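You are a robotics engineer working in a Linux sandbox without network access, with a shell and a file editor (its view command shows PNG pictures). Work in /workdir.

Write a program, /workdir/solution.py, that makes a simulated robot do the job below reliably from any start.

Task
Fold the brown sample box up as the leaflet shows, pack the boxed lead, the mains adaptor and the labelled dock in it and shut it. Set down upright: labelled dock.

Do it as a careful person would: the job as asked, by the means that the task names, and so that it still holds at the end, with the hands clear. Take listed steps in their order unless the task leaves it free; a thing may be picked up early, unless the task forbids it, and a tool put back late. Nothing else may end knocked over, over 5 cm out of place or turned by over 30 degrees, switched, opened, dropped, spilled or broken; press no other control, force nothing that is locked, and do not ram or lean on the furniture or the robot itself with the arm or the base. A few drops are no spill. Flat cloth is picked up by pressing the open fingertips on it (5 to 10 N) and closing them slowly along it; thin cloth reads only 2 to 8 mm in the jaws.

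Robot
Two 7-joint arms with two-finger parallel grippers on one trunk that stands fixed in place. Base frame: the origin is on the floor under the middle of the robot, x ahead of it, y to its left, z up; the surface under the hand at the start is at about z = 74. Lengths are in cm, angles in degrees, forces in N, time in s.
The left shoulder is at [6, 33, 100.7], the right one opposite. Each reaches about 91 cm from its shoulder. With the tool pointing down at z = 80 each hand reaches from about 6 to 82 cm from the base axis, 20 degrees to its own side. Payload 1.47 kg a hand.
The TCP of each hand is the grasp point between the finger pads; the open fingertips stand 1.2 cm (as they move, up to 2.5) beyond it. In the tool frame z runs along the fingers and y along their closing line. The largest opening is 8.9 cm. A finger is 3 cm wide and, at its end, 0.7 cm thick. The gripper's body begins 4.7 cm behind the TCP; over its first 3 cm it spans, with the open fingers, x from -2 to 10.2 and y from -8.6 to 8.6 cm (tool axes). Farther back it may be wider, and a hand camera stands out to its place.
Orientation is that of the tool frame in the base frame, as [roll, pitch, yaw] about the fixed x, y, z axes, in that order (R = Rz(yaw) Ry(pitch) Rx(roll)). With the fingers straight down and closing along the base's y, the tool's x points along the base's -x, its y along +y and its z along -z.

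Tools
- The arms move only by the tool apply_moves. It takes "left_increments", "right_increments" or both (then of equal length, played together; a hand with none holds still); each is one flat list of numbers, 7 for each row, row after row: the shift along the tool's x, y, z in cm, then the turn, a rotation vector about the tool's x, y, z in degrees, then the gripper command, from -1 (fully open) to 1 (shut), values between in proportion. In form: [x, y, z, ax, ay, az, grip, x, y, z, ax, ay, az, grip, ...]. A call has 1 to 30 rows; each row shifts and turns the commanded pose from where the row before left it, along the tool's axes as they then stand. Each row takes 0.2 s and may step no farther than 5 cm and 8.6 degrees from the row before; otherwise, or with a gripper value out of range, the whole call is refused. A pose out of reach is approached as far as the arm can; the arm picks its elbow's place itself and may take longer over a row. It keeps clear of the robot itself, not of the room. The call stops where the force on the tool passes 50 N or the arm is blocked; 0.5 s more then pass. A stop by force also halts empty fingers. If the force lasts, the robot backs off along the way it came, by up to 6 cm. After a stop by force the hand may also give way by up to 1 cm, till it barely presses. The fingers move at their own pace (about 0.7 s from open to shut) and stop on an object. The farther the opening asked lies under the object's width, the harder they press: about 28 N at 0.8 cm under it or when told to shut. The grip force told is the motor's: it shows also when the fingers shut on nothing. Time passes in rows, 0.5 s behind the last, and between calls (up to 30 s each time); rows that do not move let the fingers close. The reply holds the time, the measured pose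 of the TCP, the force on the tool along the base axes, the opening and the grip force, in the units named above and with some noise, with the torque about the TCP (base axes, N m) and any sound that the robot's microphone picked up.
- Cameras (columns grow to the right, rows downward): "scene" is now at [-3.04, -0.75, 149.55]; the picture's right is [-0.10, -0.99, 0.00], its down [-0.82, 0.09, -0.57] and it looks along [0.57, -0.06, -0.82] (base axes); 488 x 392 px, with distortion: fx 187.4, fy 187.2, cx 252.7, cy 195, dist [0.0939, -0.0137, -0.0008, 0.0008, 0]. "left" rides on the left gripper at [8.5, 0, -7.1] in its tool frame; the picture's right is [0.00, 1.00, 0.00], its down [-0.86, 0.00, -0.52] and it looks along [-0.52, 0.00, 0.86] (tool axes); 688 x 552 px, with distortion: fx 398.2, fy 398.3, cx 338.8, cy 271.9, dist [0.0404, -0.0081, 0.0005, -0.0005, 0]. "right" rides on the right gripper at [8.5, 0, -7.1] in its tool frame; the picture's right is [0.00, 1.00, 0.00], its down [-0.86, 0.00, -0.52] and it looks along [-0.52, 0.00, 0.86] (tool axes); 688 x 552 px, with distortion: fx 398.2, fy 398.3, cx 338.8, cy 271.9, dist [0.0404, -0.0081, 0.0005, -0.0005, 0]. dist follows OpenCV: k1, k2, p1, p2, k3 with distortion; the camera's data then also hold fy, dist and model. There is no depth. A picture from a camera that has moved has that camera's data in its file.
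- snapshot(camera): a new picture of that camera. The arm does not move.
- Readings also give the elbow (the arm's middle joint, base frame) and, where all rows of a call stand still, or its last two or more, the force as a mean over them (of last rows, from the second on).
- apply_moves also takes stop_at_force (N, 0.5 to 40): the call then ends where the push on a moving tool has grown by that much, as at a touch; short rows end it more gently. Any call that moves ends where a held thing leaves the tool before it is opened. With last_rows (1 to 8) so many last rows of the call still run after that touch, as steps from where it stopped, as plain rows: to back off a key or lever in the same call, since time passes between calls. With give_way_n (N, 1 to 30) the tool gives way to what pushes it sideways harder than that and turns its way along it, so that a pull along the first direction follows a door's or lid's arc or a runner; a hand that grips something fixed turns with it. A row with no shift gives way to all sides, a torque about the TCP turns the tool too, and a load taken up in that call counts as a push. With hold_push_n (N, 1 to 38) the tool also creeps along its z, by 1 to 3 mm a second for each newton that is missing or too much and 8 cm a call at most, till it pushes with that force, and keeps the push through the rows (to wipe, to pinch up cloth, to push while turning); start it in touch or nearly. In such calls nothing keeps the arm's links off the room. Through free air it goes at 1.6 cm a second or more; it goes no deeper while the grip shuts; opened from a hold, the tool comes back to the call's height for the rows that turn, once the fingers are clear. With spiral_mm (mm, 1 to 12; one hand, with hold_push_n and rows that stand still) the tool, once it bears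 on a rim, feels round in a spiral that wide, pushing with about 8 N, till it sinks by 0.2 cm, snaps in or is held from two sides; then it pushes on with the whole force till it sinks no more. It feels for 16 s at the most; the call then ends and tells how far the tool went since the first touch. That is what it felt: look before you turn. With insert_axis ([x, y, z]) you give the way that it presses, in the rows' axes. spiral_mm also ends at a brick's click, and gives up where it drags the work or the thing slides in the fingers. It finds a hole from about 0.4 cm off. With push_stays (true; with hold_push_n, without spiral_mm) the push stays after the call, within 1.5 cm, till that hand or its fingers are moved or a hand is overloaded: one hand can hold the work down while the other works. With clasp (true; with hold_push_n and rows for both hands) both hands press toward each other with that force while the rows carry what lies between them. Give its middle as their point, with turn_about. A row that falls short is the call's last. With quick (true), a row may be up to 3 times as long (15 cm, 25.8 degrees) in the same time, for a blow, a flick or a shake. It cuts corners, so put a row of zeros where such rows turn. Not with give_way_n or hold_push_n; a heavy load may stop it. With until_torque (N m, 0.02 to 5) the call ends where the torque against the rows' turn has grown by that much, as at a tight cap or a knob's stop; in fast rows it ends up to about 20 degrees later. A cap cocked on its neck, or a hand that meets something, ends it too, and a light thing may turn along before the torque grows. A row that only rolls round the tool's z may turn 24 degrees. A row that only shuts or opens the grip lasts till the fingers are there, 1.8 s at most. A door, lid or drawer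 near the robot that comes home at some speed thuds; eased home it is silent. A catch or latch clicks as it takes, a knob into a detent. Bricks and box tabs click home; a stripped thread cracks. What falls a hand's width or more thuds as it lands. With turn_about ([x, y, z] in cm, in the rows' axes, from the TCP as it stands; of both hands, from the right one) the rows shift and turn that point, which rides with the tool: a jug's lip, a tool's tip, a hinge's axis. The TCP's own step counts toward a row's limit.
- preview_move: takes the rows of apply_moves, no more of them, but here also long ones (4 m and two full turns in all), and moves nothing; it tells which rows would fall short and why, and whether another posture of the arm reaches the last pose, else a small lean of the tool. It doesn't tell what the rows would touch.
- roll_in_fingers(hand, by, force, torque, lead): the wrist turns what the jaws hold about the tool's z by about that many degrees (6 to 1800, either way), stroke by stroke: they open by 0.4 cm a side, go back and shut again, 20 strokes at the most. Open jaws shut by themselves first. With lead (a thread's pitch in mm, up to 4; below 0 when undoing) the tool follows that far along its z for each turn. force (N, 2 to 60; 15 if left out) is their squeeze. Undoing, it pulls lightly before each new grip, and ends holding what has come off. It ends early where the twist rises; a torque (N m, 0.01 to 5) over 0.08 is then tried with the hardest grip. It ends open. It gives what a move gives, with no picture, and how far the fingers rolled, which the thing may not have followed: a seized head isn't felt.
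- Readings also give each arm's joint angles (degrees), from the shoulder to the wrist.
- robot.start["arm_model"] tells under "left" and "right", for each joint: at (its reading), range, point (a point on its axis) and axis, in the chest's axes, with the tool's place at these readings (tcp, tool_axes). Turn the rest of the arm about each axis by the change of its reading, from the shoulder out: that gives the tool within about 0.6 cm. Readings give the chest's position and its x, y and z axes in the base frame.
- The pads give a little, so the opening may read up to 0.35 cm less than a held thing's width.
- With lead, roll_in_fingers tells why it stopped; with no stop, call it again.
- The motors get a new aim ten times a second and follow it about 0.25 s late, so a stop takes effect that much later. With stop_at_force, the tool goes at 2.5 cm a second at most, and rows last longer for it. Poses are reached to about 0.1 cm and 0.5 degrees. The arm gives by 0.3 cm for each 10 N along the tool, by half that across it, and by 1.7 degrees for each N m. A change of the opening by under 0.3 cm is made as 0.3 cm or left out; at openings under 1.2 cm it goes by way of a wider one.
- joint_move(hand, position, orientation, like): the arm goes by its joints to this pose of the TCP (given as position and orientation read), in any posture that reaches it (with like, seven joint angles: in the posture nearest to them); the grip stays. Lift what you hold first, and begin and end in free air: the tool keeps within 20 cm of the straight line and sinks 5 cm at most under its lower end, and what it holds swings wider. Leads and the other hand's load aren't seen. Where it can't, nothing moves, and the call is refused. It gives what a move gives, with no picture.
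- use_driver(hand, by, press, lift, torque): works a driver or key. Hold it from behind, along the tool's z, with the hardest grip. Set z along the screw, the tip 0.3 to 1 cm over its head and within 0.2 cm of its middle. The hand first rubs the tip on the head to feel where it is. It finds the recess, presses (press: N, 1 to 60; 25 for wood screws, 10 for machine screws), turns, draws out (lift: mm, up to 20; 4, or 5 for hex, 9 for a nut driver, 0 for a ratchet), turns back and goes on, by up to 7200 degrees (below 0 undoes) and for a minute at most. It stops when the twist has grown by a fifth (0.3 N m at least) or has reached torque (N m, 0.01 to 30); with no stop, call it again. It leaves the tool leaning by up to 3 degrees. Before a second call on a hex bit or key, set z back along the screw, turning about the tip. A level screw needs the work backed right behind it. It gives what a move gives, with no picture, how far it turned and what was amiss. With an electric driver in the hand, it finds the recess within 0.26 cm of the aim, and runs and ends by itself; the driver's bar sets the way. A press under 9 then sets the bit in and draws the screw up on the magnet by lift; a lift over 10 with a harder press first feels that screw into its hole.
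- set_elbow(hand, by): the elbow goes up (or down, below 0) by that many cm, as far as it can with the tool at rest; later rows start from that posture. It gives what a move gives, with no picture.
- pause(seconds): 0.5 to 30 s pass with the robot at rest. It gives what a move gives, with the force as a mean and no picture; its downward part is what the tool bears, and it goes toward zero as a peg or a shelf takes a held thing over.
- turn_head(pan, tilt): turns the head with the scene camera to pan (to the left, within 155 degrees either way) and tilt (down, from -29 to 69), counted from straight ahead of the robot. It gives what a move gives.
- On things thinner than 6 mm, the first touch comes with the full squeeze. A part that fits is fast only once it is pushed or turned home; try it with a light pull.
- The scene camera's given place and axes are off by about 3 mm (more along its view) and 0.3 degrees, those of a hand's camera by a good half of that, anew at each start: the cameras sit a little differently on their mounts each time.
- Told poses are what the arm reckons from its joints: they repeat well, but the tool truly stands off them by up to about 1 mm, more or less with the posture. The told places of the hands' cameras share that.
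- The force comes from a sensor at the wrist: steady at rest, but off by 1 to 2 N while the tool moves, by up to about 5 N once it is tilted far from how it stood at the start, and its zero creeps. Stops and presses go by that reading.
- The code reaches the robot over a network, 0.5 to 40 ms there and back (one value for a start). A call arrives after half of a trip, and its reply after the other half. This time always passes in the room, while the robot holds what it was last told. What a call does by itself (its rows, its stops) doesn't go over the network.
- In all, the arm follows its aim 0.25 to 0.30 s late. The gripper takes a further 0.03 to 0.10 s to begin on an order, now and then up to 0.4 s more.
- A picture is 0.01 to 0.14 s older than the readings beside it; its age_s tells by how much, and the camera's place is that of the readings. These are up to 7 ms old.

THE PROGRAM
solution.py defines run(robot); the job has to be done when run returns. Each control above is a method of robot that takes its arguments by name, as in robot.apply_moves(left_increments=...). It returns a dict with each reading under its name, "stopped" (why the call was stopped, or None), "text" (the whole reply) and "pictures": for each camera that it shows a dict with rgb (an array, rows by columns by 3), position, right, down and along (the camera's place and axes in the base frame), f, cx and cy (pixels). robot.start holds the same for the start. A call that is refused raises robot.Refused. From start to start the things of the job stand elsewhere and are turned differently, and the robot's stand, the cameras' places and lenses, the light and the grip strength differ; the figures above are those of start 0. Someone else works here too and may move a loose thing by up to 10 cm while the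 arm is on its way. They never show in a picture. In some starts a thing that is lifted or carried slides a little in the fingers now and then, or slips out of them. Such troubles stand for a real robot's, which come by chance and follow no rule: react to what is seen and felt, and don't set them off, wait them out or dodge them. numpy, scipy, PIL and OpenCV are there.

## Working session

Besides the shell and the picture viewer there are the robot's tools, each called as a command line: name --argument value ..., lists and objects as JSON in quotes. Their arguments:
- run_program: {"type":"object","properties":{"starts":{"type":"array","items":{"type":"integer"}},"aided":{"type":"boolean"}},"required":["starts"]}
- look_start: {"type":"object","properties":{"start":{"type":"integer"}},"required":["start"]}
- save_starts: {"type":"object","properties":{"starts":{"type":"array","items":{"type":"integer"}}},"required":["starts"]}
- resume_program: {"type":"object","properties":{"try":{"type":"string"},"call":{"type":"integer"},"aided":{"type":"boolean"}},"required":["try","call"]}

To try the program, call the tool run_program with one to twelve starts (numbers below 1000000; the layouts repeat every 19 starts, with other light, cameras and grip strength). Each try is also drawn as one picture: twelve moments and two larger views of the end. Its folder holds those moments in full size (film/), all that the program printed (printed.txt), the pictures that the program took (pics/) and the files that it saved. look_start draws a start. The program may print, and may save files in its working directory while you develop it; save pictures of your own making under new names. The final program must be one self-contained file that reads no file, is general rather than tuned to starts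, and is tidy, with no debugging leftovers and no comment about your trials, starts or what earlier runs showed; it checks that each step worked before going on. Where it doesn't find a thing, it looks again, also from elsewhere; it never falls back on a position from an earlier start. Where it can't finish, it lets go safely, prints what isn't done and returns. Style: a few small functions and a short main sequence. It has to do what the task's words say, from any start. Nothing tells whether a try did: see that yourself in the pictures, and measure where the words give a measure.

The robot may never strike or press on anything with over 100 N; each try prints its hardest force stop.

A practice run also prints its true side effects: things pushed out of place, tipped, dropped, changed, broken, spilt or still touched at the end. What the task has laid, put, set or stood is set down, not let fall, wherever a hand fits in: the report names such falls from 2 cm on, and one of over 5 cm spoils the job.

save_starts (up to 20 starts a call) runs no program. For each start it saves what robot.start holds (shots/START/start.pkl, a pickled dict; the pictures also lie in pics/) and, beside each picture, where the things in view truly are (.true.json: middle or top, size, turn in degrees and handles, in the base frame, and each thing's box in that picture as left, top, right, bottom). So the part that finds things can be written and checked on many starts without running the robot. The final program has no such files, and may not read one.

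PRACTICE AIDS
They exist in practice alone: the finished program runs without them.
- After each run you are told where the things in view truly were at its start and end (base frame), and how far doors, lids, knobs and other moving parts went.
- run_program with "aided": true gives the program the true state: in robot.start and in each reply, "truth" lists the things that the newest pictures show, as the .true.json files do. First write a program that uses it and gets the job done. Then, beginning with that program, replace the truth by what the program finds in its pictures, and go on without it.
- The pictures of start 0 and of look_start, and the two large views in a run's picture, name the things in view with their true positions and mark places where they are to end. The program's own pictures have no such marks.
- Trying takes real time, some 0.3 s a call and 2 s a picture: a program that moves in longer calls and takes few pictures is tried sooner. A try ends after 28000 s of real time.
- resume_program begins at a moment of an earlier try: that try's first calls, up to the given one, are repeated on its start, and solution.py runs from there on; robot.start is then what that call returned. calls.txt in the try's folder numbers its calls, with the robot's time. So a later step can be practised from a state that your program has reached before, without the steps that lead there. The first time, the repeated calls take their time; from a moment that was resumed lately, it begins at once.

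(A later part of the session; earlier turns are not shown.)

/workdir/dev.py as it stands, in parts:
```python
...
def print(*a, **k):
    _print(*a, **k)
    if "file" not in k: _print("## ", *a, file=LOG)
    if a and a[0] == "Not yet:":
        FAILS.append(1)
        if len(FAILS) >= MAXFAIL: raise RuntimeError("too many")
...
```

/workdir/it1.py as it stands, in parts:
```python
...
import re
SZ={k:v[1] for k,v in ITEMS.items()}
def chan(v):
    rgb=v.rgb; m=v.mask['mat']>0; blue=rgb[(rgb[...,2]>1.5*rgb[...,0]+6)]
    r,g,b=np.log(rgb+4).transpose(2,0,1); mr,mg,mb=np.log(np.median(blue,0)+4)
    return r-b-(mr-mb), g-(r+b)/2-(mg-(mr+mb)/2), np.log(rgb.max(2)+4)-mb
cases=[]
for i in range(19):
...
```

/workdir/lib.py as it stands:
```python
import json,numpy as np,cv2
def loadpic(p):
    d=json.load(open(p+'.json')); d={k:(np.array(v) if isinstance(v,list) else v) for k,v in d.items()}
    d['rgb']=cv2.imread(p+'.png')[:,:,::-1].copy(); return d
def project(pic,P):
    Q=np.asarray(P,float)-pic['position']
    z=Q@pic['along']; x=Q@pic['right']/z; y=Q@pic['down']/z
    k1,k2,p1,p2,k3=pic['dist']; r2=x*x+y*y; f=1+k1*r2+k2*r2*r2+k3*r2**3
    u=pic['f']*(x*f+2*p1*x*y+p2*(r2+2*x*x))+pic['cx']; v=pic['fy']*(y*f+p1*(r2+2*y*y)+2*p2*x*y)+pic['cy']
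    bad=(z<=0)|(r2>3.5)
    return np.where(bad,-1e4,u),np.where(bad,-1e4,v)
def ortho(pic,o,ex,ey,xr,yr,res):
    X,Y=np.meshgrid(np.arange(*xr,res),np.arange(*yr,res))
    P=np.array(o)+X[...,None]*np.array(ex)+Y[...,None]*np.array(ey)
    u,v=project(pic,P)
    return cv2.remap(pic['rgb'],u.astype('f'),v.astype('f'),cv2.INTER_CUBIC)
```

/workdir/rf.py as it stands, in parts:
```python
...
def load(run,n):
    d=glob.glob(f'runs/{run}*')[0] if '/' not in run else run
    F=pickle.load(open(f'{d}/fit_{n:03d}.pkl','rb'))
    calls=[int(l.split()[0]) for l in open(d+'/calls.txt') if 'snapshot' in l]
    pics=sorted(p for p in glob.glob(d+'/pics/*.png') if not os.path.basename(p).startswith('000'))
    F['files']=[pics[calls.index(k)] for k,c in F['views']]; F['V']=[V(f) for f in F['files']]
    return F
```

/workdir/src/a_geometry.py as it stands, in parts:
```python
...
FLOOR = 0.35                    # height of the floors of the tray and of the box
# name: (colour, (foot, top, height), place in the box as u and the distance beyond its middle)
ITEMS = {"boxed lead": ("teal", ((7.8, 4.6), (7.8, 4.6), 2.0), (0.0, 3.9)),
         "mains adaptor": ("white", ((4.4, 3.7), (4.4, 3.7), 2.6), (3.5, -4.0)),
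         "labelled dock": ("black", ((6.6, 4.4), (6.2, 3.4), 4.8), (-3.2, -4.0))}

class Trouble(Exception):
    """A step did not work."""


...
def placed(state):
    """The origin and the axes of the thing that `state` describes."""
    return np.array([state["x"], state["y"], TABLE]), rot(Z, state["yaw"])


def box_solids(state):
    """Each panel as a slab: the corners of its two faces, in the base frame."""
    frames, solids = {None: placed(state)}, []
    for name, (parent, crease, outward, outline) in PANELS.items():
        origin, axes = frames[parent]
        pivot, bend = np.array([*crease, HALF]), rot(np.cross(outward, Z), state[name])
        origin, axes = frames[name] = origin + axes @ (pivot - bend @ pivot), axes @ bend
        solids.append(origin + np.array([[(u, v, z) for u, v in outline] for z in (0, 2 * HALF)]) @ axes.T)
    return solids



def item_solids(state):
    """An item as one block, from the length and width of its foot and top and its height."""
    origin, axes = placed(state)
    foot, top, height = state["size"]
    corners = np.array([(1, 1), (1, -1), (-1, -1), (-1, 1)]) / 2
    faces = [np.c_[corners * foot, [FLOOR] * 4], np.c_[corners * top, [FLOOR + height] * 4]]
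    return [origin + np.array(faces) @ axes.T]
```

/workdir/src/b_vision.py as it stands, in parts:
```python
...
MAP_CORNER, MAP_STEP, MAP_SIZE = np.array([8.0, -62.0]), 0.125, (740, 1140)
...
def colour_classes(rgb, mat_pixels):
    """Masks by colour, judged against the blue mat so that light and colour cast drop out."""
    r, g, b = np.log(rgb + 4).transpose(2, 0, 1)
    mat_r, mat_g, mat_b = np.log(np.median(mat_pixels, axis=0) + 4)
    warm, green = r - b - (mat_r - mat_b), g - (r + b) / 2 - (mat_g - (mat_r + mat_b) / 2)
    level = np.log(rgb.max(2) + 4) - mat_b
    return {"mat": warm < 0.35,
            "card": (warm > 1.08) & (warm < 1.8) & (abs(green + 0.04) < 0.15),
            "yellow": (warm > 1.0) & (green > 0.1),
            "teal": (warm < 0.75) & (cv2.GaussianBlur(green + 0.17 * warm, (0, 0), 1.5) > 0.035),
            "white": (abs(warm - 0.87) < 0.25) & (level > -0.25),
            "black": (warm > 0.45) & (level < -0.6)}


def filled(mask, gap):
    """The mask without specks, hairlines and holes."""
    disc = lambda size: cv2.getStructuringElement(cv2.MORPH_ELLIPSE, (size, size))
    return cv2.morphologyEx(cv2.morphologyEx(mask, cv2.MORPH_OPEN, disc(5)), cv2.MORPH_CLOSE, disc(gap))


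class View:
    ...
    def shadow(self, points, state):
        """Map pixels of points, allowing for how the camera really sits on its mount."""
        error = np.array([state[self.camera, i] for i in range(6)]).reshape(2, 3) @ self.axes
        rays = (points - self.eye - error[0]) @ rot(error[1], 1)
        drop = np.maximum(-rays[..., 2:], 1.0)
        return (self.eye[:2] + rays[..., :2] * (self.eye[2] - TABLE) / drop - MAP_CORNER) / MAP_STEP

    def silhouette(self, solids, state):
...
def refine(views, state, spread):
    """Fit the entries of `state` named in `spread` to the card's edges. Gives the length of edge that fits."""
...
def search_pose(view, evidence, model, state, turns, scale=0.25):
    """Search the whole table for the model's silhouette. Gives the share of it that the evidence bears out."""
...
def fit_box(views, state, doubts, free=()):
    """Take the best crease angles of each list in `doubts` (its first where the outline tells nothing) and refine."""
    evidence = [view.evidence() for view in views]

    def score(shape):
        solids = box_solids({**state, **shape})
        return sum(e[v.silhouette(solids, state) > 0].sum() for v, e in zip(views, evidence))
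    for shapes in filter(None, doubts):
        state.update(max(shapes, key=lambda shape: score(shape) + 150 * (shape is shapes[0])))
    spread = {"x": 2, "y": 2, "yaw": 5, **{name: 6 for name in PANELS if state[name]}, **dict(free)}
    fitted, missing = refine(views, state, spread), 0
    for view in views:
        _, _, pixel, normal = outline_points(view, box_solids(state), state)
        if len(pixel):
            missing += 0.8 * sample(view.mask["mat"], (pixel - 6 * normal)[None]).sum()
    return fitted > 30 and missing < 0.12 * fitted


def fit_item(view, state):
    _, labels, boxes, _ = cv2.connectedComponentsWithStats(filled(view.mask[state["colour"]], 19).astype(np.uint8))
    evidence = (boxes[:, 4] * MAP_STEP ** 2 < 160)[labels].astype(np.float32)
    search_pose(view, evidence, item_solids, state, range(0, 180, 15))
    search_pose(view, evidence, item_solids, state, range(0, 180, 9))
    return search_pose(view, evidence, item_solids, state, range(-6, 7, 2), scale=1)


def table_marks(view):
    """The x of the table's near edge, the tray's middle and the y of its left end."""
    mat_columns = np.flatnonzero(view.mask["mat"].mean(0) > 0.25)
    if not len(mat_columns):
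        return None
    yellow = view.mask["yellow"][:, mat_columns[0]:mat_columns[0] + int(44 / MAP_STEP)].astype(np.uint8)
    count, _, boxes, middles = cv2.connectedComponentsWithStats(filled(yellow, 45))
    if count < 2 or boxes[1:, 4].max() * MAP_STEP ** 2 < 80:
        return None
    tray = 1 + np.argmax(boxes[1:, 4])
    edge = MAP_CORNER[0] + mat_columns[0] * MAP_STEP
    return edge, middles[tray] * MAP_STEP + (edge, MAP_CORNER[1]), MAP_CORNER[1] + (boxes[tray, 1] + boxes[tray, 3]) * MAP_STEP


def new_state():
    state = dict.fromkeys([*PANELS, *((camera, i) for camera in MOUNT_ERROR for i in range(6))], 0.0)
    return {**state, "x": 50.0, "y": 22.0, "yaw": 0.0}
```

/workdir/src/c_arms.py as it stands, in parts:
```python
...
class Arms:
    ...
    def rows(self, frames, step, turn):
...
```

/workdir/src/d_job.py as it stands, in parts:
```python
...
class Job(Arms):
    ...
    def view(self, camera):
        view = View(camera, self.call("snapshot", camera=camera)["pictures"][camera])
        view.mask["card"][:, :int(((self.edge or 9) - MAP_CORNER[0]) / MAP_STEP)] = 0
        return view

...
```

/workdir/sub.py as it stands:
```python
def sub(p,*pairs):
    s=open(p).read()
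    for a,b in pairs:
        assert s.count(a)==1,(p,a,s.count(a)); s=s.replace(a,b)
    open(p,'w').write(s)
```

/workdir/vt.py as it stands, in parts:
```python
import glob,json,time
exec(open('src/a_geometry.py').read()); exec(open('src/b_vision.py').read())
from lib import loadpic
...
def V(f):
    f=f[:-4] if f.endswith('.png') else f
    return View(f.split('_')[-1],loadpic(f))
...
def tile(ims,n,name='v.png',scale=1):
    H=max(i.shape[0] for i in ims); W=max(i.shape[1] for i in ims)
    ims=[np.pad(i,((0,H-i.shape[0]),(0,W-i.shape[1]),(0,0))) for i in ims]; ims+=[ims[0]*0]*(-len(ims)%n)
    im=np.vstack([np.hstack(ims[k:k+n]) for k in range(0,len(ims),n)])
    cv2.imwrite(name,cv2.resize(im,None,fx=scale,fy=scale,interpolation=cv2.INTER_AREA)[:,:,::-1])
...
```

```bash
cd /workdir && python3 - <<'E'
from sub import sub
sub('src/b_vision.py',
('''            "teal": (warm < 0.75) & (cv2.GaussianBlur(green + 0.17 * warm, (0, 0), 1.5) > 0.035),
            "white": (abs(warm - 0.87) < 0.25) & (level > -0.25),
            "black": (warm > 0.45) & (level < -0.6)}
''','''            "teal": (warm < 0.75) & (cv2.GaussianBlur(green + 0.17 * warm, (0, 0), 1.5) > 0.035),
            "dark": (warm > 0.45) & (level < -0.6),
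            "item": (warm < 1.05) | (level < -1.1) & (green < 0.03)}
'''),
('''def filled(mask, gap):
    """The mask without specks, hairlines and holes."""
    disc = lambda size: cv2.getStructuringElement(cv2.MORPH_ELLIPSE, (size, size))
    return cv2.morphologyEx(cv2.morphologyEx(mask, cv2.MORPH_OPEN, disc(5)), cv2.MORPH_CLOSE, disc(gap))
''','''def tidied(mask, line, gap):
    """The mask without lines and gaps under these widths, in pixels."""
    disc = lambda size: cv2.getStructuringElement(cv2.MORPH_ELLIPSE, (size, size))
    return cv2.morphologyEx(cv2.morphologyEx(np.uint8(mask), cv2.MORPH_OPEN, disc(line)), cv2.MORPH_CLOSE, disc(gap))


def patches(mask, least, most):
    """The connected parts of a mask with an area between these, in square cm."""
    count, labels, boxes, _ = cv2.connectedComponentsWithStats(np.uint8(mask), connectivity=4)
    return [labels == i for i in range(1, count) if least < boxes[i, 4] * MAP_STEP ** 2 < most]


def hull(mask):
    corners = cv2.findNonZero(np.uint8(mask))
    canvas = np.zeros(mask.shape, np.uint8)
    return (canvas if corners is None else cv2.fillConvexPoly(canvas, cv2.convexHull(corners), 1)) > 0
'''),
('''    _, labels, boxes, _ = cv2.connectedComponentsWithStats(filled(view.mask[state["colour"]], 19).astype(np.uint8))
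    evidence = (boxes[:, 4] * MAP_STEP ** 2 < 160)[labels].astype(np.float32)
''','''    """Match an item to the patches that are neither mat nor tray nor card. Gives the share of it that shows."""
    mask = {name: image > 0 for name, image in view.mask.items()}
    tray = np.any([*map(hull, patches(tidied(mask["yellow"], 3, 9), 40, np.inf)), np.zeros_like(mask["mat"])], axis=0)
    open_mat = np.any([*patches(mask["mat"] & ~tray, 70, np.inf), np.zeros_like(tray)], axis=0)
    loose = tidied(tidied(mask["item"] & (~open_mat | mask["teal"]), 5, 9), 17, 1)
    table = hull(tidied(open_mat | tray | mask["card"], 25, 1))
    evidence = np.zeros(tray.shape, np.float32)
    for patch in patches(loose, 10, 110):
        if table[patch].mean() > 0.9 and (mask["dark"][patch].mean() > 0.5) == state["dark"]:
            evidence[patch] = 1
'''),
('filled(yellow, 45)','tidied(yellow, 5, 45)'),
('''.mask["yellow"][:, mat_columns[0]:mat_columns[0] + int(44 / MAP_STEP)].astype(np.uint8)''','''.mask["yellow"][:, mat_columns[0]:mat_columns[0] + int(44 / MAP_STEP)]'''))
E
cat > it2.py <<'E'
exec(open('vt.py').read())
import pickle,sys
cases=pickle.load(open('cases.pkl','rb')); st0=new_state(); ims=[]; E={}
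for f,T in cases:
    v=V(f); seen=v.rgb.max(2)>3
    for k in T:
        s={**st0,'x':50,'y':-30,'yaw':0,'size':ITEMS[k][1],'dark':k=='labelled dock'}
        x,y,yaw=T[k]; yaw+=90*s['dark']; t={**s,'x':x,'y':y,'yaw':yaw}
        m=v.silhouette(item_solids(t),t)>0; vis=m.any() and seen[m].all()
        sc=fit_item(v,s); e=np.array([s['x']-x,s['y']-y,(s['yaw']-yaw+90)%180-90])
        ok=np.hypot(*e[:2])<0.7 and abs(e[2])<7
        if ok: E.setdefault(k,[]).append([sc,*e])
        if (vis and (not ok or sc<0.75)) or (not vis and sc>0.5 and not ok):
            print(f[:-4][-28:],k,'vis' if vis else 'NOTVIS',round(sc,2),e.round(1))
            im=np.clip(v.rgb*1.3,0,255).astype(np.uint8)
            for q,c in((t,(0,255,0)),(s,(255,0,0))):
                cv2.drawContours(im,cv2.findContours(v.silhouette(item_solids(q),q),0,1)[0],-1,c,1)
            c=v.shadow(np.array([*([x,y] if vis else [s['x'],s['y']]),76.]),s).astype(int); c=np.clip(c,90,[640,1040]); ims.append(im[c[1]-90:c[1]+90,c[0]-90:c[0]+90].transpose(1,0,2)[::-1,::-1])
for k,a in E.items(): a=np.array(a); print(k,len(a),'score min/med',a[:,0].min().round(2),np.median(a[:,0]).round(2),'rms',np.sqrt((a[:,1:]**2).mean(0)),'max',abs(a[:,1:]).max(0))
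if ims: tile(ims,7)
E
python3 it2.py
```

```text
shots/0/pics/000_r mains adaptor vis 0.75 [ 0.8 -0.3  1. ]
shots/0/pics/000_r labelled dock vis 0.62 [-0.4  0.1 22. ]
shots/1/pics/000_r mains adaptor vis 0.72 [ 0.3 -0.4 12. ]
shots/1/pics/000_r labelled dock vis 0.46 [ -1.   -1.8 -24. ]
shots/2/pics/000_r labelled dock vis 0.59 [  0.7  -0.7 -19. ]
shots/3/pics/000_r mains adaptor vis 0.74 [ 0.2 -0.5 13. ]
shots/3/pics/000_r labelled dock vis 0.54 [ -0.4  -0.2 -21. ]
shots/5/pics/000_r labelled dock vis 0.51 [ -0.1  -1.2 -38. ]
shots/6/pics/000_r mains adaptor vis 0.75 [-0. -0. -9.]
shots/6/pics/000_r labelled dock vis 0.53 [-0.4 -0.4 -3. ]
shots/7/pics/000_r mains adaptor vis 0.67 [-0.2 -0.5 -3. ]
shots/7/pics/000_r labelled dock vis 0.49 [ 0.6 -0.2 30. ]
shots/8/pics/000_r mains adaptor NOTVIS 0.67 [  0.6  -0.2 -87. ]
shots/9/pics/000_r mains adaptor vis 0.8 [ 0.  -0.1  9. ]
shots/10/pics/000_r boxed lead vis 0.39 [ -1.5   8.1 -32. ]
shots/10/pics/000_r mains adaptor vis 0.64 [ 0.3 -0.1 -8. ]
shots/10/pics/000_r labelled dock vis 0.44 [ -0.4  -0.4 -12. ]
shots/11/pics/000_r boxed lead vis 0.37 [  1.7   7.  -31. ]
shots/11/pics/000_r mains adaptor vis 0.58 [ 0.3 -0.4 60. ]
shots/11/pics/000_r labelled dock vis 0.57 [  0.1  -0.6 -23. ]
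shots/12/pics/000_r mains adaptor vis 0.76 [ 0.2 -0.1 -7. ]
shots/12/pics/000_r labelled dock vis 0.5 [ 0.5 -0.7 -4. ]
shots/13/pics/000_r labelled dock vis 0.67 [ -0.5  -0.6 -17. ]
shots/14/pics/000_r mains adaptor vis 0.67 [15.2 17.6 75. ]
shots/14/pics/000_r labelled dock vis 0.46 [  0.4  -0.3 -14. ]
shots/15/pics/000_r mains adaptor vis 0.85 [-27.5  20.7 -88. ]
shots/15/pics/000_r labelled dock vis 0 [-70.2 -40.5  65. ]
shots/16/pics/000_r mains adaptor vis 0.65 [ 22.4  22.1 -31. ]
shots/16/pics/000_r labelled dock vis 0.47 [ 0.3 -1.  18. ]
shots/17/pics/000_r boxed lead vis 0.39 [-4.4  1.6 82. ]
shots/17/pics/000_r mains adaptor vis 0.62 [ 1.  -0.2  4. ]
shots/17/pics/000_r labelled dock vis 0.73 [  0.9  -0.3 -10. ]
shots/18/pics/000_r mains adaptor vis 0.74 [ 0.4 -0.2  2. ]
shots/18/pics/000_r labelled dock vis 0.59 [ 0.5 -0.4  8. ]
ns/043_start0/pics/506_right mains adaptor NOTVIS 0.54 [ 11.4 -29.8  -3. ]
ns/043_start0/pics/508_right mains adaptor NOTVIS 0.7 [ 7.6 -6.5 88. ]
ns/043_start0/pics/512_right mains adaptor vis 0.67 [  7.4  -2.6 -90. ]
s/043_start10/pics/554_right mains adaptor vis 0.63 [ -6.1  29.6 -46. ]
s/043_start11/pics/527_right mains adaptor vis 0.77 [-0.3 -0.   7. ]
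boxed lead 33 score min/med 0.66 0.94 rms [0.15 0.12 1.5 ] max [0.33 0.35 4.  ]
mains adaptor 14 score min/med 0.67 0.82 rms [0.24 0.21 2.9 ] max [0.55 0.52 5.  ]
labelled dock 1 score min/med 0.53 0.53 rms [0.38 0.43 3.  ] max [0.38 0.43 3.  ]
```

View /workdir/v.png

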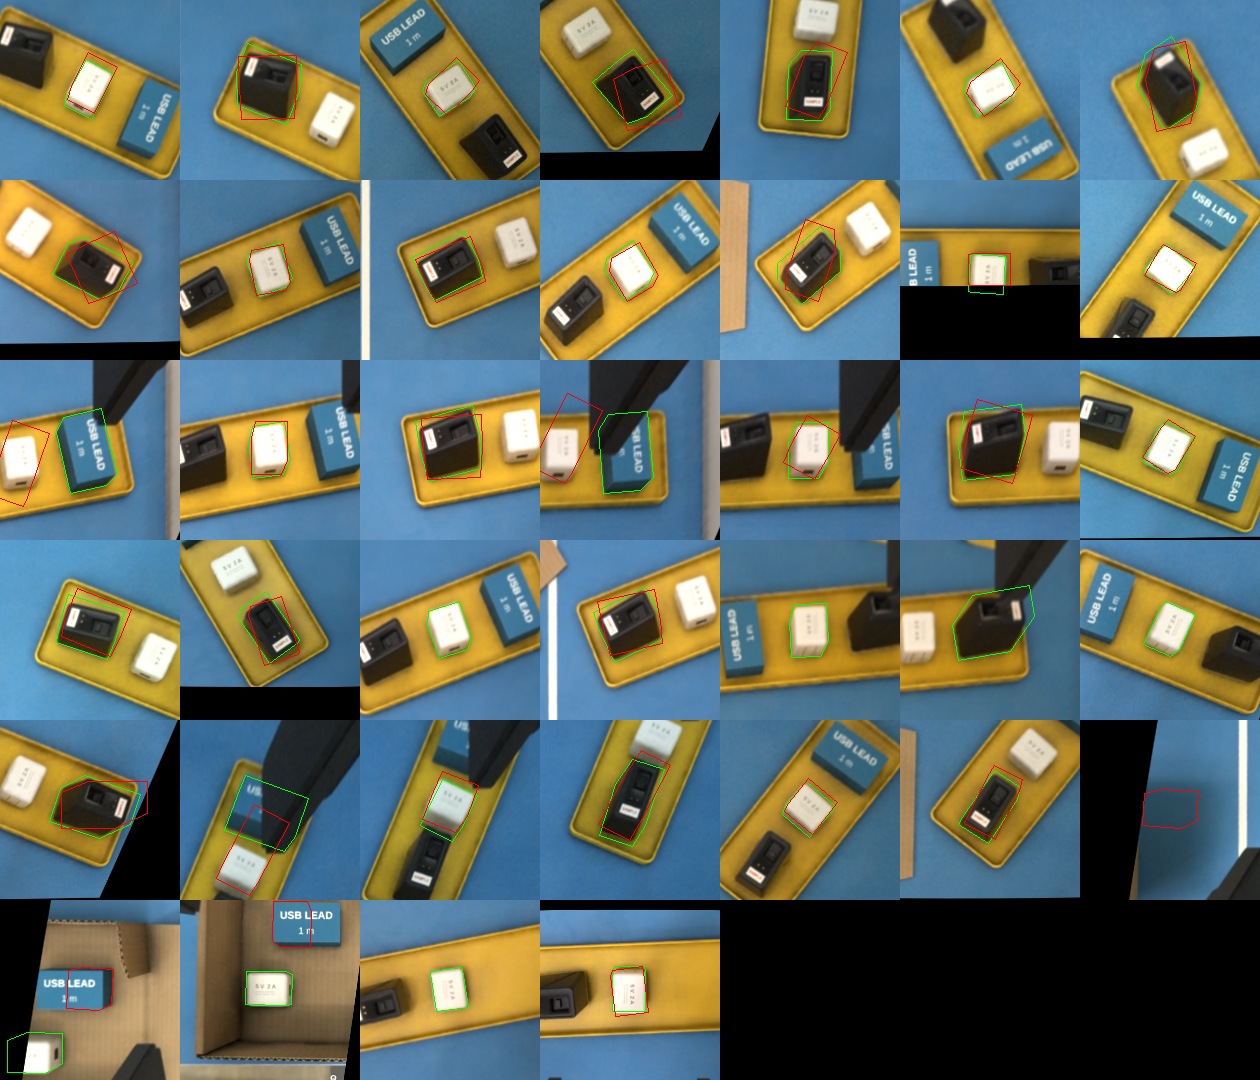

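```bash
cd /workdir && cat > it3.py <<'E'
exec(open('it1.py').read().split('cases=[]')[0])
import pickle
cases=pickle.load(open('cases.pkl','rb')); st0=new_state(); rows=[]
D=[(f,T['labelled dock']) for f,T in cases if 'labelled dock' in T]
D=[D[i] for i in (0,1,5,9)]+[('runs/043_start5/pics/418_right.png',(39.2,-36.8,-28.)),('runs/043_start0/pics/472_right.png',(57.1,-24.1,159.))]
for f,(x,y,yaw) in D:
    v=V(f); w,g,l=chan(v); t={**st0,'x':x,'y':y,'yaw':yaw+90,'size':ITEMS['labelled dock'][1]}
    c=v.shadow(np.array([x,y,76.]),t).astype(int); cut=lambda a:cv2.resize(a[c[1]-50:c[1]+50,c[0]-50:c[0]+50],None,fx=2.2,fy=2.2,interpolation=cv2.INTER_NEAREST)
    im=cut(np.clip(255*(v.rgb/255)**0.5,0,255).astype(np.uint8))
    cv2.drawContours(im,cv2.findContours(cut(v.silhouette(item_solids(t),t)),0,1)[0],-1,(0,255,0),1)
    lv=cv2.applyColorMap(cut(np.uint8(np.clip(np.floor((l+1.6)/0.2)*32,0,255))),cv2.COLORMAP_JET)[...,::-1]
    gr=cv2.applyColorMap(cut(np.uint8(np.clip(np.floor((g+0.1)/0.05)*32,0,255))),cv2.COLORMAP_JET)[...,::-1]
    rows.append([im,lv,gr])
tile([r[k] for k in range(3) for r in rows],6)
E
python3 it3.py; grep -o '"name": "labelled dock"[^}]*' shots/0/pics/000_right.true.json | head -2; python3 -c "
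import json
for t in json.load(open('/workdir/shots/0/pics/000_right.true.json'))['things']:
    if 'brown' not in t['name']: print(t)"
```

```text
"name": "labelled dock", "centre": [57.1, -24.1, 76.8], "size": [4.4, 6.6, 4.8], "yaw": 159.0, "tilt": 0, "foot_top_z": [74.4, 79.2], "box": [303, 274, 369, 333]
{'name': 'boxed lead', 'centre': [50.1, -39.2, 75.4], 'size': [7.8, 4.6, 2.0], 'yaw': 157.0, 'tilt': 0, 'foot_top_z': [74.4, 76.4], 'box': [156, 200, 222, 286]}
{'name': 'mains adaptor', 'centre': [53.5, -31.8, 75.7], 'size': [4.6, 3.8, 2.6], 'yaw': 152.0, 'tilt': 0, 'foot_top_z': [74.4, 77.0], 'box': [239, 248, 288, 300]}
{'name': 'labelled dock', 'centre': [57.1, -24.1, 76.8], 'size': [4.4, 6.6, 4.8], 'yaw': 159.0, 'tilt': 0, 'foot_top_z': [74.4, 79.2], 'box': [303, 274, 369, 333]}
{'name': 'yellow tray', 'centre': [53.5, -31.8, 74.6], 'size': [11.0, 27.0, 1.2], 'yaw': 155.0, 'tilt': 0, 'foot_top_z': [74.0, 75.2], 'box': [129, 176, 395, 345]}
```

View /workdir/v.png

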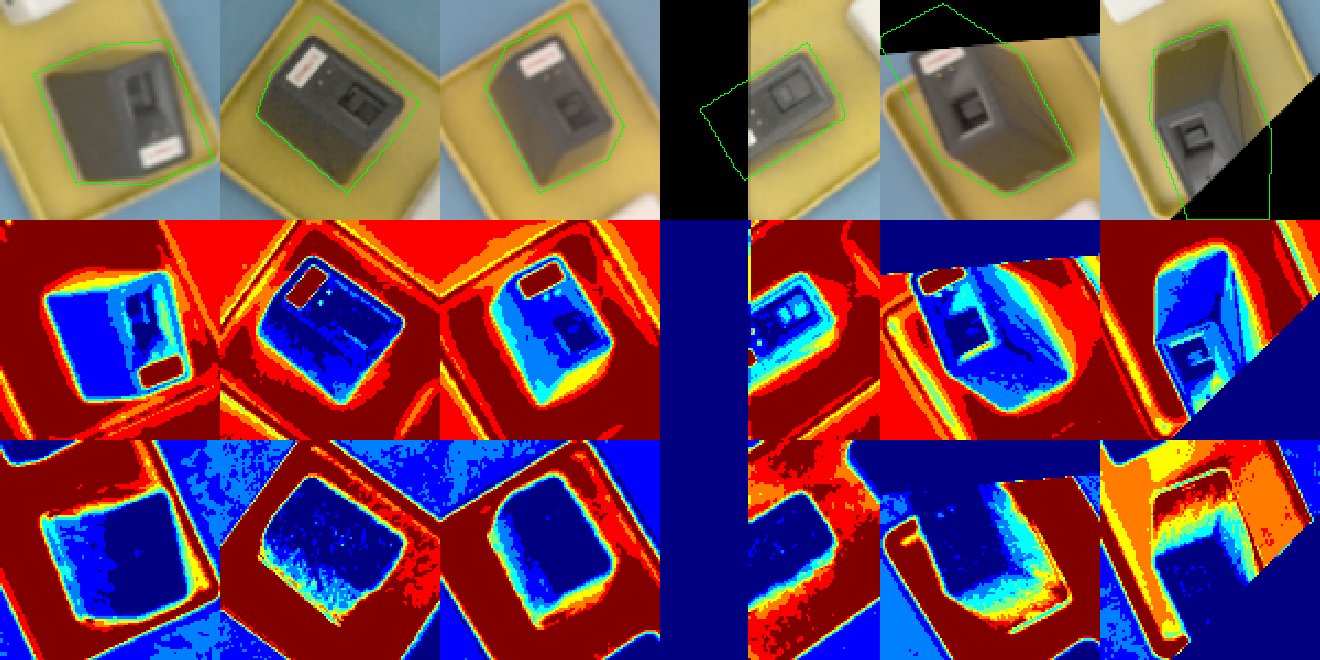

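```bash
cd /workdir && cat > it4.py <<'E'
exec(open('it1.py').read().split('cases=[]')[0])
import pickle
from scipy.optimize import minimize
cases=pickle.load(open('cases.pkl','rb')); st0=new_state()
for name,p0 in (('labelled dock',[6.5,4.3,5.3,2.7,0,0]),('mains adaptor',[4.4,3.7,4.4,3.7,0,0])):
  D=[]
  for f,T in cases[:19]:
    if name not in T: continue
    x,y,yaw=T[name]; v=V(f); w,g,l=chan(v); t={**st0,'x':x,'y':y,'yaw':yaw+90*(name[0]=='l'),'size':ITEMS[name][1]}
    s=v.silhouette(item_solids(t),t); near=cv2.dilate(s,np.ones((9,9),np.uint8))>0
    m=tidied(((l<-0.55)|(w<1.05)&(w>0.5))&near&(v.rgb.max(2)>12),3,9)>0
    if (v.rgb.max(2)>3)[near].all() and (m&(s>0)).sum()>0.7*m.sum() and f.split('/')[1] not in ('15','17','11'): D.append((v,t,m))
  def loss(p):
    e=0
    for v,t,m in D:
        t={**t,'size':(p[:2],p[2:4],t['size'][2])}; S=item_solids(t); S[0][1]+=placed(t)[1]@np.r_[p[4:6],0]
        s=v.silhouette(S,t)>0; e+=(s&m).sum()/(s|m).sum()
    return -e/len(D)
  r=minimize(loss,p0,method='Nelder-Mead',options=dict(initial_simplex=np.r_[[p0],p0+0.4*np.eye(6)],maxfev=250)); print(name,len(D),r.x,r.fun,loss(np.array(p0)))
E
python3 it4.py
```

```text
labelled dock 12 [ 6.28  3.94  5.51  2.45 -0.02 -0.12] -0.9012301115369343 -0.8644322203990482
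mains adaptor 14 [ 3.65  2.94  4.23  3.4   0.03 -0.15] -0.8868982472691502 -0.7468643761349826
```

```bash
cd /workdir && python3 - <<'E'
from sub import sub
import re
s=open('src/a_geometry.py').read()
a,b=s.index('# name: (colour'),s.index('class Trouble')
s=s[:a]+'''# size: foot, top and height; squeeze: how far under its width it is gripped; place: u and the distance beyond the box's middle
ITEMS = {
    "boxed lead": dict(colour="blue", size=((7.7, 4.5), (7.7, 4.5), 2.0), width=4.6, squeeze=0.5, place=(0.0, 3.9)),
    "mains adaptor": dict(colour="white", size=((3.9, 3.2), (4.3, 3.5), 2.6), width=3.8, squeeze=1.2, place=(3.6, -3.8)),
    "labelled dock": dict(colour="black", size=((6.3, 4.0), (5.5, 2.5), 4.8), width=4.3, squeeze=1.2, place=(-3.3, -3.8)),
}


'''+s[b:].replace('return solids\n\n\n\n','return solids\n\n\n')
open('src/a_geometry.py','w').write(s)
s=open('src/b_vision.py').read()
a,b=s.index('def fit_item'),s.index('def table_marks')
s=s[:a]+'''def loose_patches(view):
    """The outlines of things on the table that are neither mat nor tray nor card."""
    mask = {name: image > 0 for name, image in view.mask.items()}
    union = lambda parts: np.any([*parts, np.zeros_like(mask["mat"])], axis=0)
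    tray = union(map(hull, patches(tidied(mask["yellow"], 3, 9), 40, np.inf)))
    open_mat = union(patches(mask["mat"] & ~tray, 70, np.inf))
    loose = tidied((mask["cool"] | mask["black"] | mask["dim"] & tray) & (~open_mat | mask["teal"]), 3, 9)
    table = hull(tidied(open_mat | tray | mask["card"], 25, 1))
    return [loose & cv2.dilate(np.uint8(patch), np.ones((7, 7))) > 0
            for patch in patches(tidied(loose, 15, 1), 9, 110) if table[patch].mean() > 0.9]


def fit_item(view, item):
    """Where the item best matches a patch of its colour, and how well (0 to 1)."""
    best = item, 0
    for patch in loose_patches(view):
        if view.mask[item["colour"]][patch].mean() > 0.45:
            found = dict(item)
            for turns, scale in ((range(0, 180, 30), 0.25), (range(0, 180, 9), 0.5), (range(-6, 7, 2), 1)):
                search_pose(view, patch.astype(np.float32), item_solids, found, turns, scale)
            shape = view.silhouette(item_solids(found), found) > 0
            best = max(best, (found, (shape & patch).sum() / (shape | patch).sum()), key=lambda result: result[1])
    return best


'''+s[b:]
a,b=s.index('            "teal":'),s.index('def tidied')
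s=s[:a]+'''            "cool": warm < 1.05,
            "blue": warm < 0.8,
            "teal": (warm < 0.75) & (level > -0.45) & (cv2.GaussianBlur(green + 0.17 * warm, (0, 0), 1.5) > 0.035),
            "white": (abs(warm - 0.9) < 0.17) & (level > -0.2),
            "dim": level < -0.55,
            "black": (warm > 0.55) & (level < -0.85)}


'''+s[b:]
s=s.replace('''    """Take the best crease angles of each list in `doubts` (its first where the outline tells nothing) and refine."""''','''    """Change over to crease angles from each list in `doubts` where they match clearly better, and refine."""''')
s=s.replace('''    for shapes in filter(None, doubts):
        state.update(max(shapes, key=lambda shape: score(shape) + 150 * (shape is shapes[0])))''','''    for shapes in doubts:
        state.update(max([{}, *shapes], key=lambda shape: score(shape) - 150 * bool(shape)))''')
open('src/b_vision.py','w').write(s)
s=open('it2.py').read()
s=s.replace("'size':ITEMS[k][1],'dark':k=='labelled dock'}","**ITEMS[k]}").replace("s['dark']","(k[0]=='l')").replace("sc=fit_item(v,s)","t0=time.time(); s,sc=fit_item(v,s); TT.append(time.time()-t0)").replace("ims=[];","ims=[]; TT=[];").replace("sc<0.75","sc<0.72")+"print(np.mean(TT),max(TT))\n"
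open('it2.py','w').write(s)
E
python3 it2.py
```

```text
shots/0/pics/000_r labelled dock vis 0.84 [0.3 0.4 9. ]
shots/8/pics/000_r boxed lead NOTVIS 0.69 [ 0.9 -0.2  0. ]
shots/8/pics/000_r mains adaptor NOTVIS 0.81 [  0.4  -0.4 -87. ]
shots/9/pics/000_r labelled dock NOTVIS 0.73 [ 0.3 -0.3 -7. ]
shots/10/pics/000_r boxed lead vis 0 [ -8.2   8.2 -13. ]
shots/10/pics/000_r mains adaptor vis 0.74 [ 0.4  0.1 73. ]
shots/11/pics/000_r boxed lead vis 0.26 [13.  64.6 48. ]
shots/11/pics/000_r mains adaptor vis 0.74 [-0.2 -0.  -9. ]
shots/11/pics/000_r labelled dock vis 0.94 [ 0.2 -0.4 -7. ]
shots/15/pics/000_r labelled dock vis 0 [-13.2   5.1  80. ]
shots/17/pics/000_r boxed lead vis 0 [ -6.4   6.  -70. ]
shots/17/pics/000_r mains adaptor vis 0.71 [0.3 0.1 0. ]
ns/043_start0/pics/508_right mains adaptor NOTVIS 0.69 [ -0.1  -0.5 -73. ]
ns/043_start0/pics/510_right mains adaptor vis 0 [ 11.4 -54.9 -89. ]
ns/043_start0/pics/512_right mains adaptor vis 0 [ 11.4 -54.9 -89. ]
boxed lead 32 score min/med 0.84 0.91 rms [0.21 0.13 0.79] max [0.65 0.33 3.  ]
mains adaptor 25 score min/med 0.71 0.87 rms [0.17 0.16 2.29] max [0.33 0.33 5.  ]
labelled dock 14 score min/med 0.8 0.93 rms [0.2  0.15 2.19] max [0.43 0.32 4.  ]
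0.18009721591908445 0.4449746608734131
```

View /workdir/v.png

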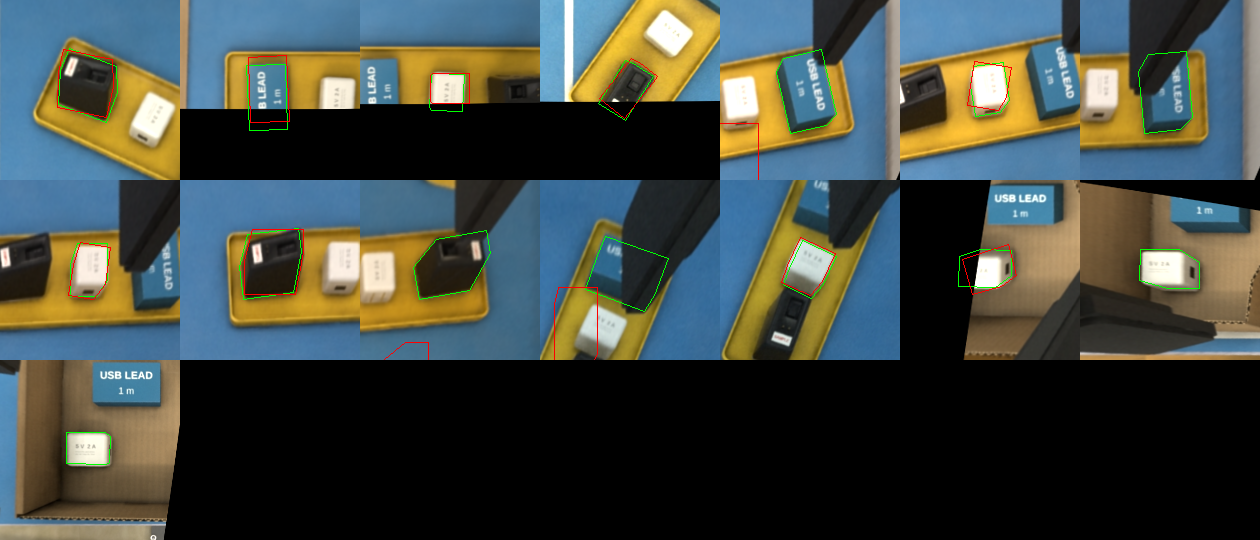

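```bash
cd /workdir && cat > it5.py <<'E'
exec(open('it1.py').read().split('cases=[]')[0])
ims=[]
for f in ('runs/043_start0/pics/510_right.png','runs/043_start0/pics/512_right.png','runs/043_start0/pics/490_right.png'):
    v=V(f); m=v.mask; w,g,l=chan(v)
    cut=lambda a:a[520:820,110:410].transpose(1,0,2)[::-1,::-1]
    P=np.any([*loose_patches(v),w>9],0)
    ims+=[cut(np.clip(v.rgb*1.3,0,255).astype(np.uint8)),cut(np.uint8(255*np.dstack([m['black'],P,m['cool']]))),cut(cv2.applyColorMap(np.uint8(np.clip(np.floor((w-0.7)/0.1)*32,0,255)),cv2.COLORMAP_JET)[...,::-1])]
    c=m['card']>0; print(np.percentile(w[c],(2,50,98)),np.percentile(l[c],(2,10,50,98)))
tile(ims,3,scale=0.9)
E
python3 it5.py
```

```text
Traceback (most recent call last):
  File "/workdir/it5.py", line 1, in <module>
    exec(open('it1.py').read().split('cases=[]')[0])
    ~~~~^^^^^^^^^^^^^^^^^^^^^^^^^^^^^^^^^^^^^^^^^^^^
  File "<string>", line 3, in <module>
KeyError: 1
```

View /workdir/v.png

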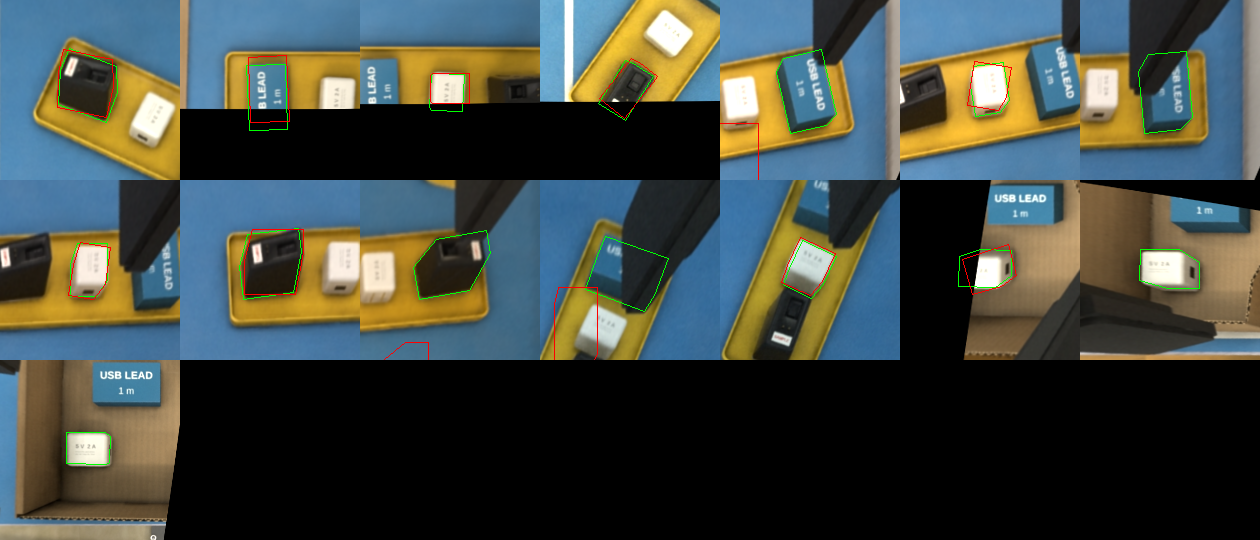

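```bash
cd /workdir && sed -i "s/SZ={k:v\[1\]/SZ={k:v['size']/" it1.py && python3 it5.py
```

```text
[1.14 1.29 1.83] [-1.24 -0.87 -0.38  0.07]
[1.09 1.29 1.71] [-1.69 -1.21 -0.56  0.05]
[1.1  1.25 1.72] [-1.45 -0.96 -0.52  0.19]
```

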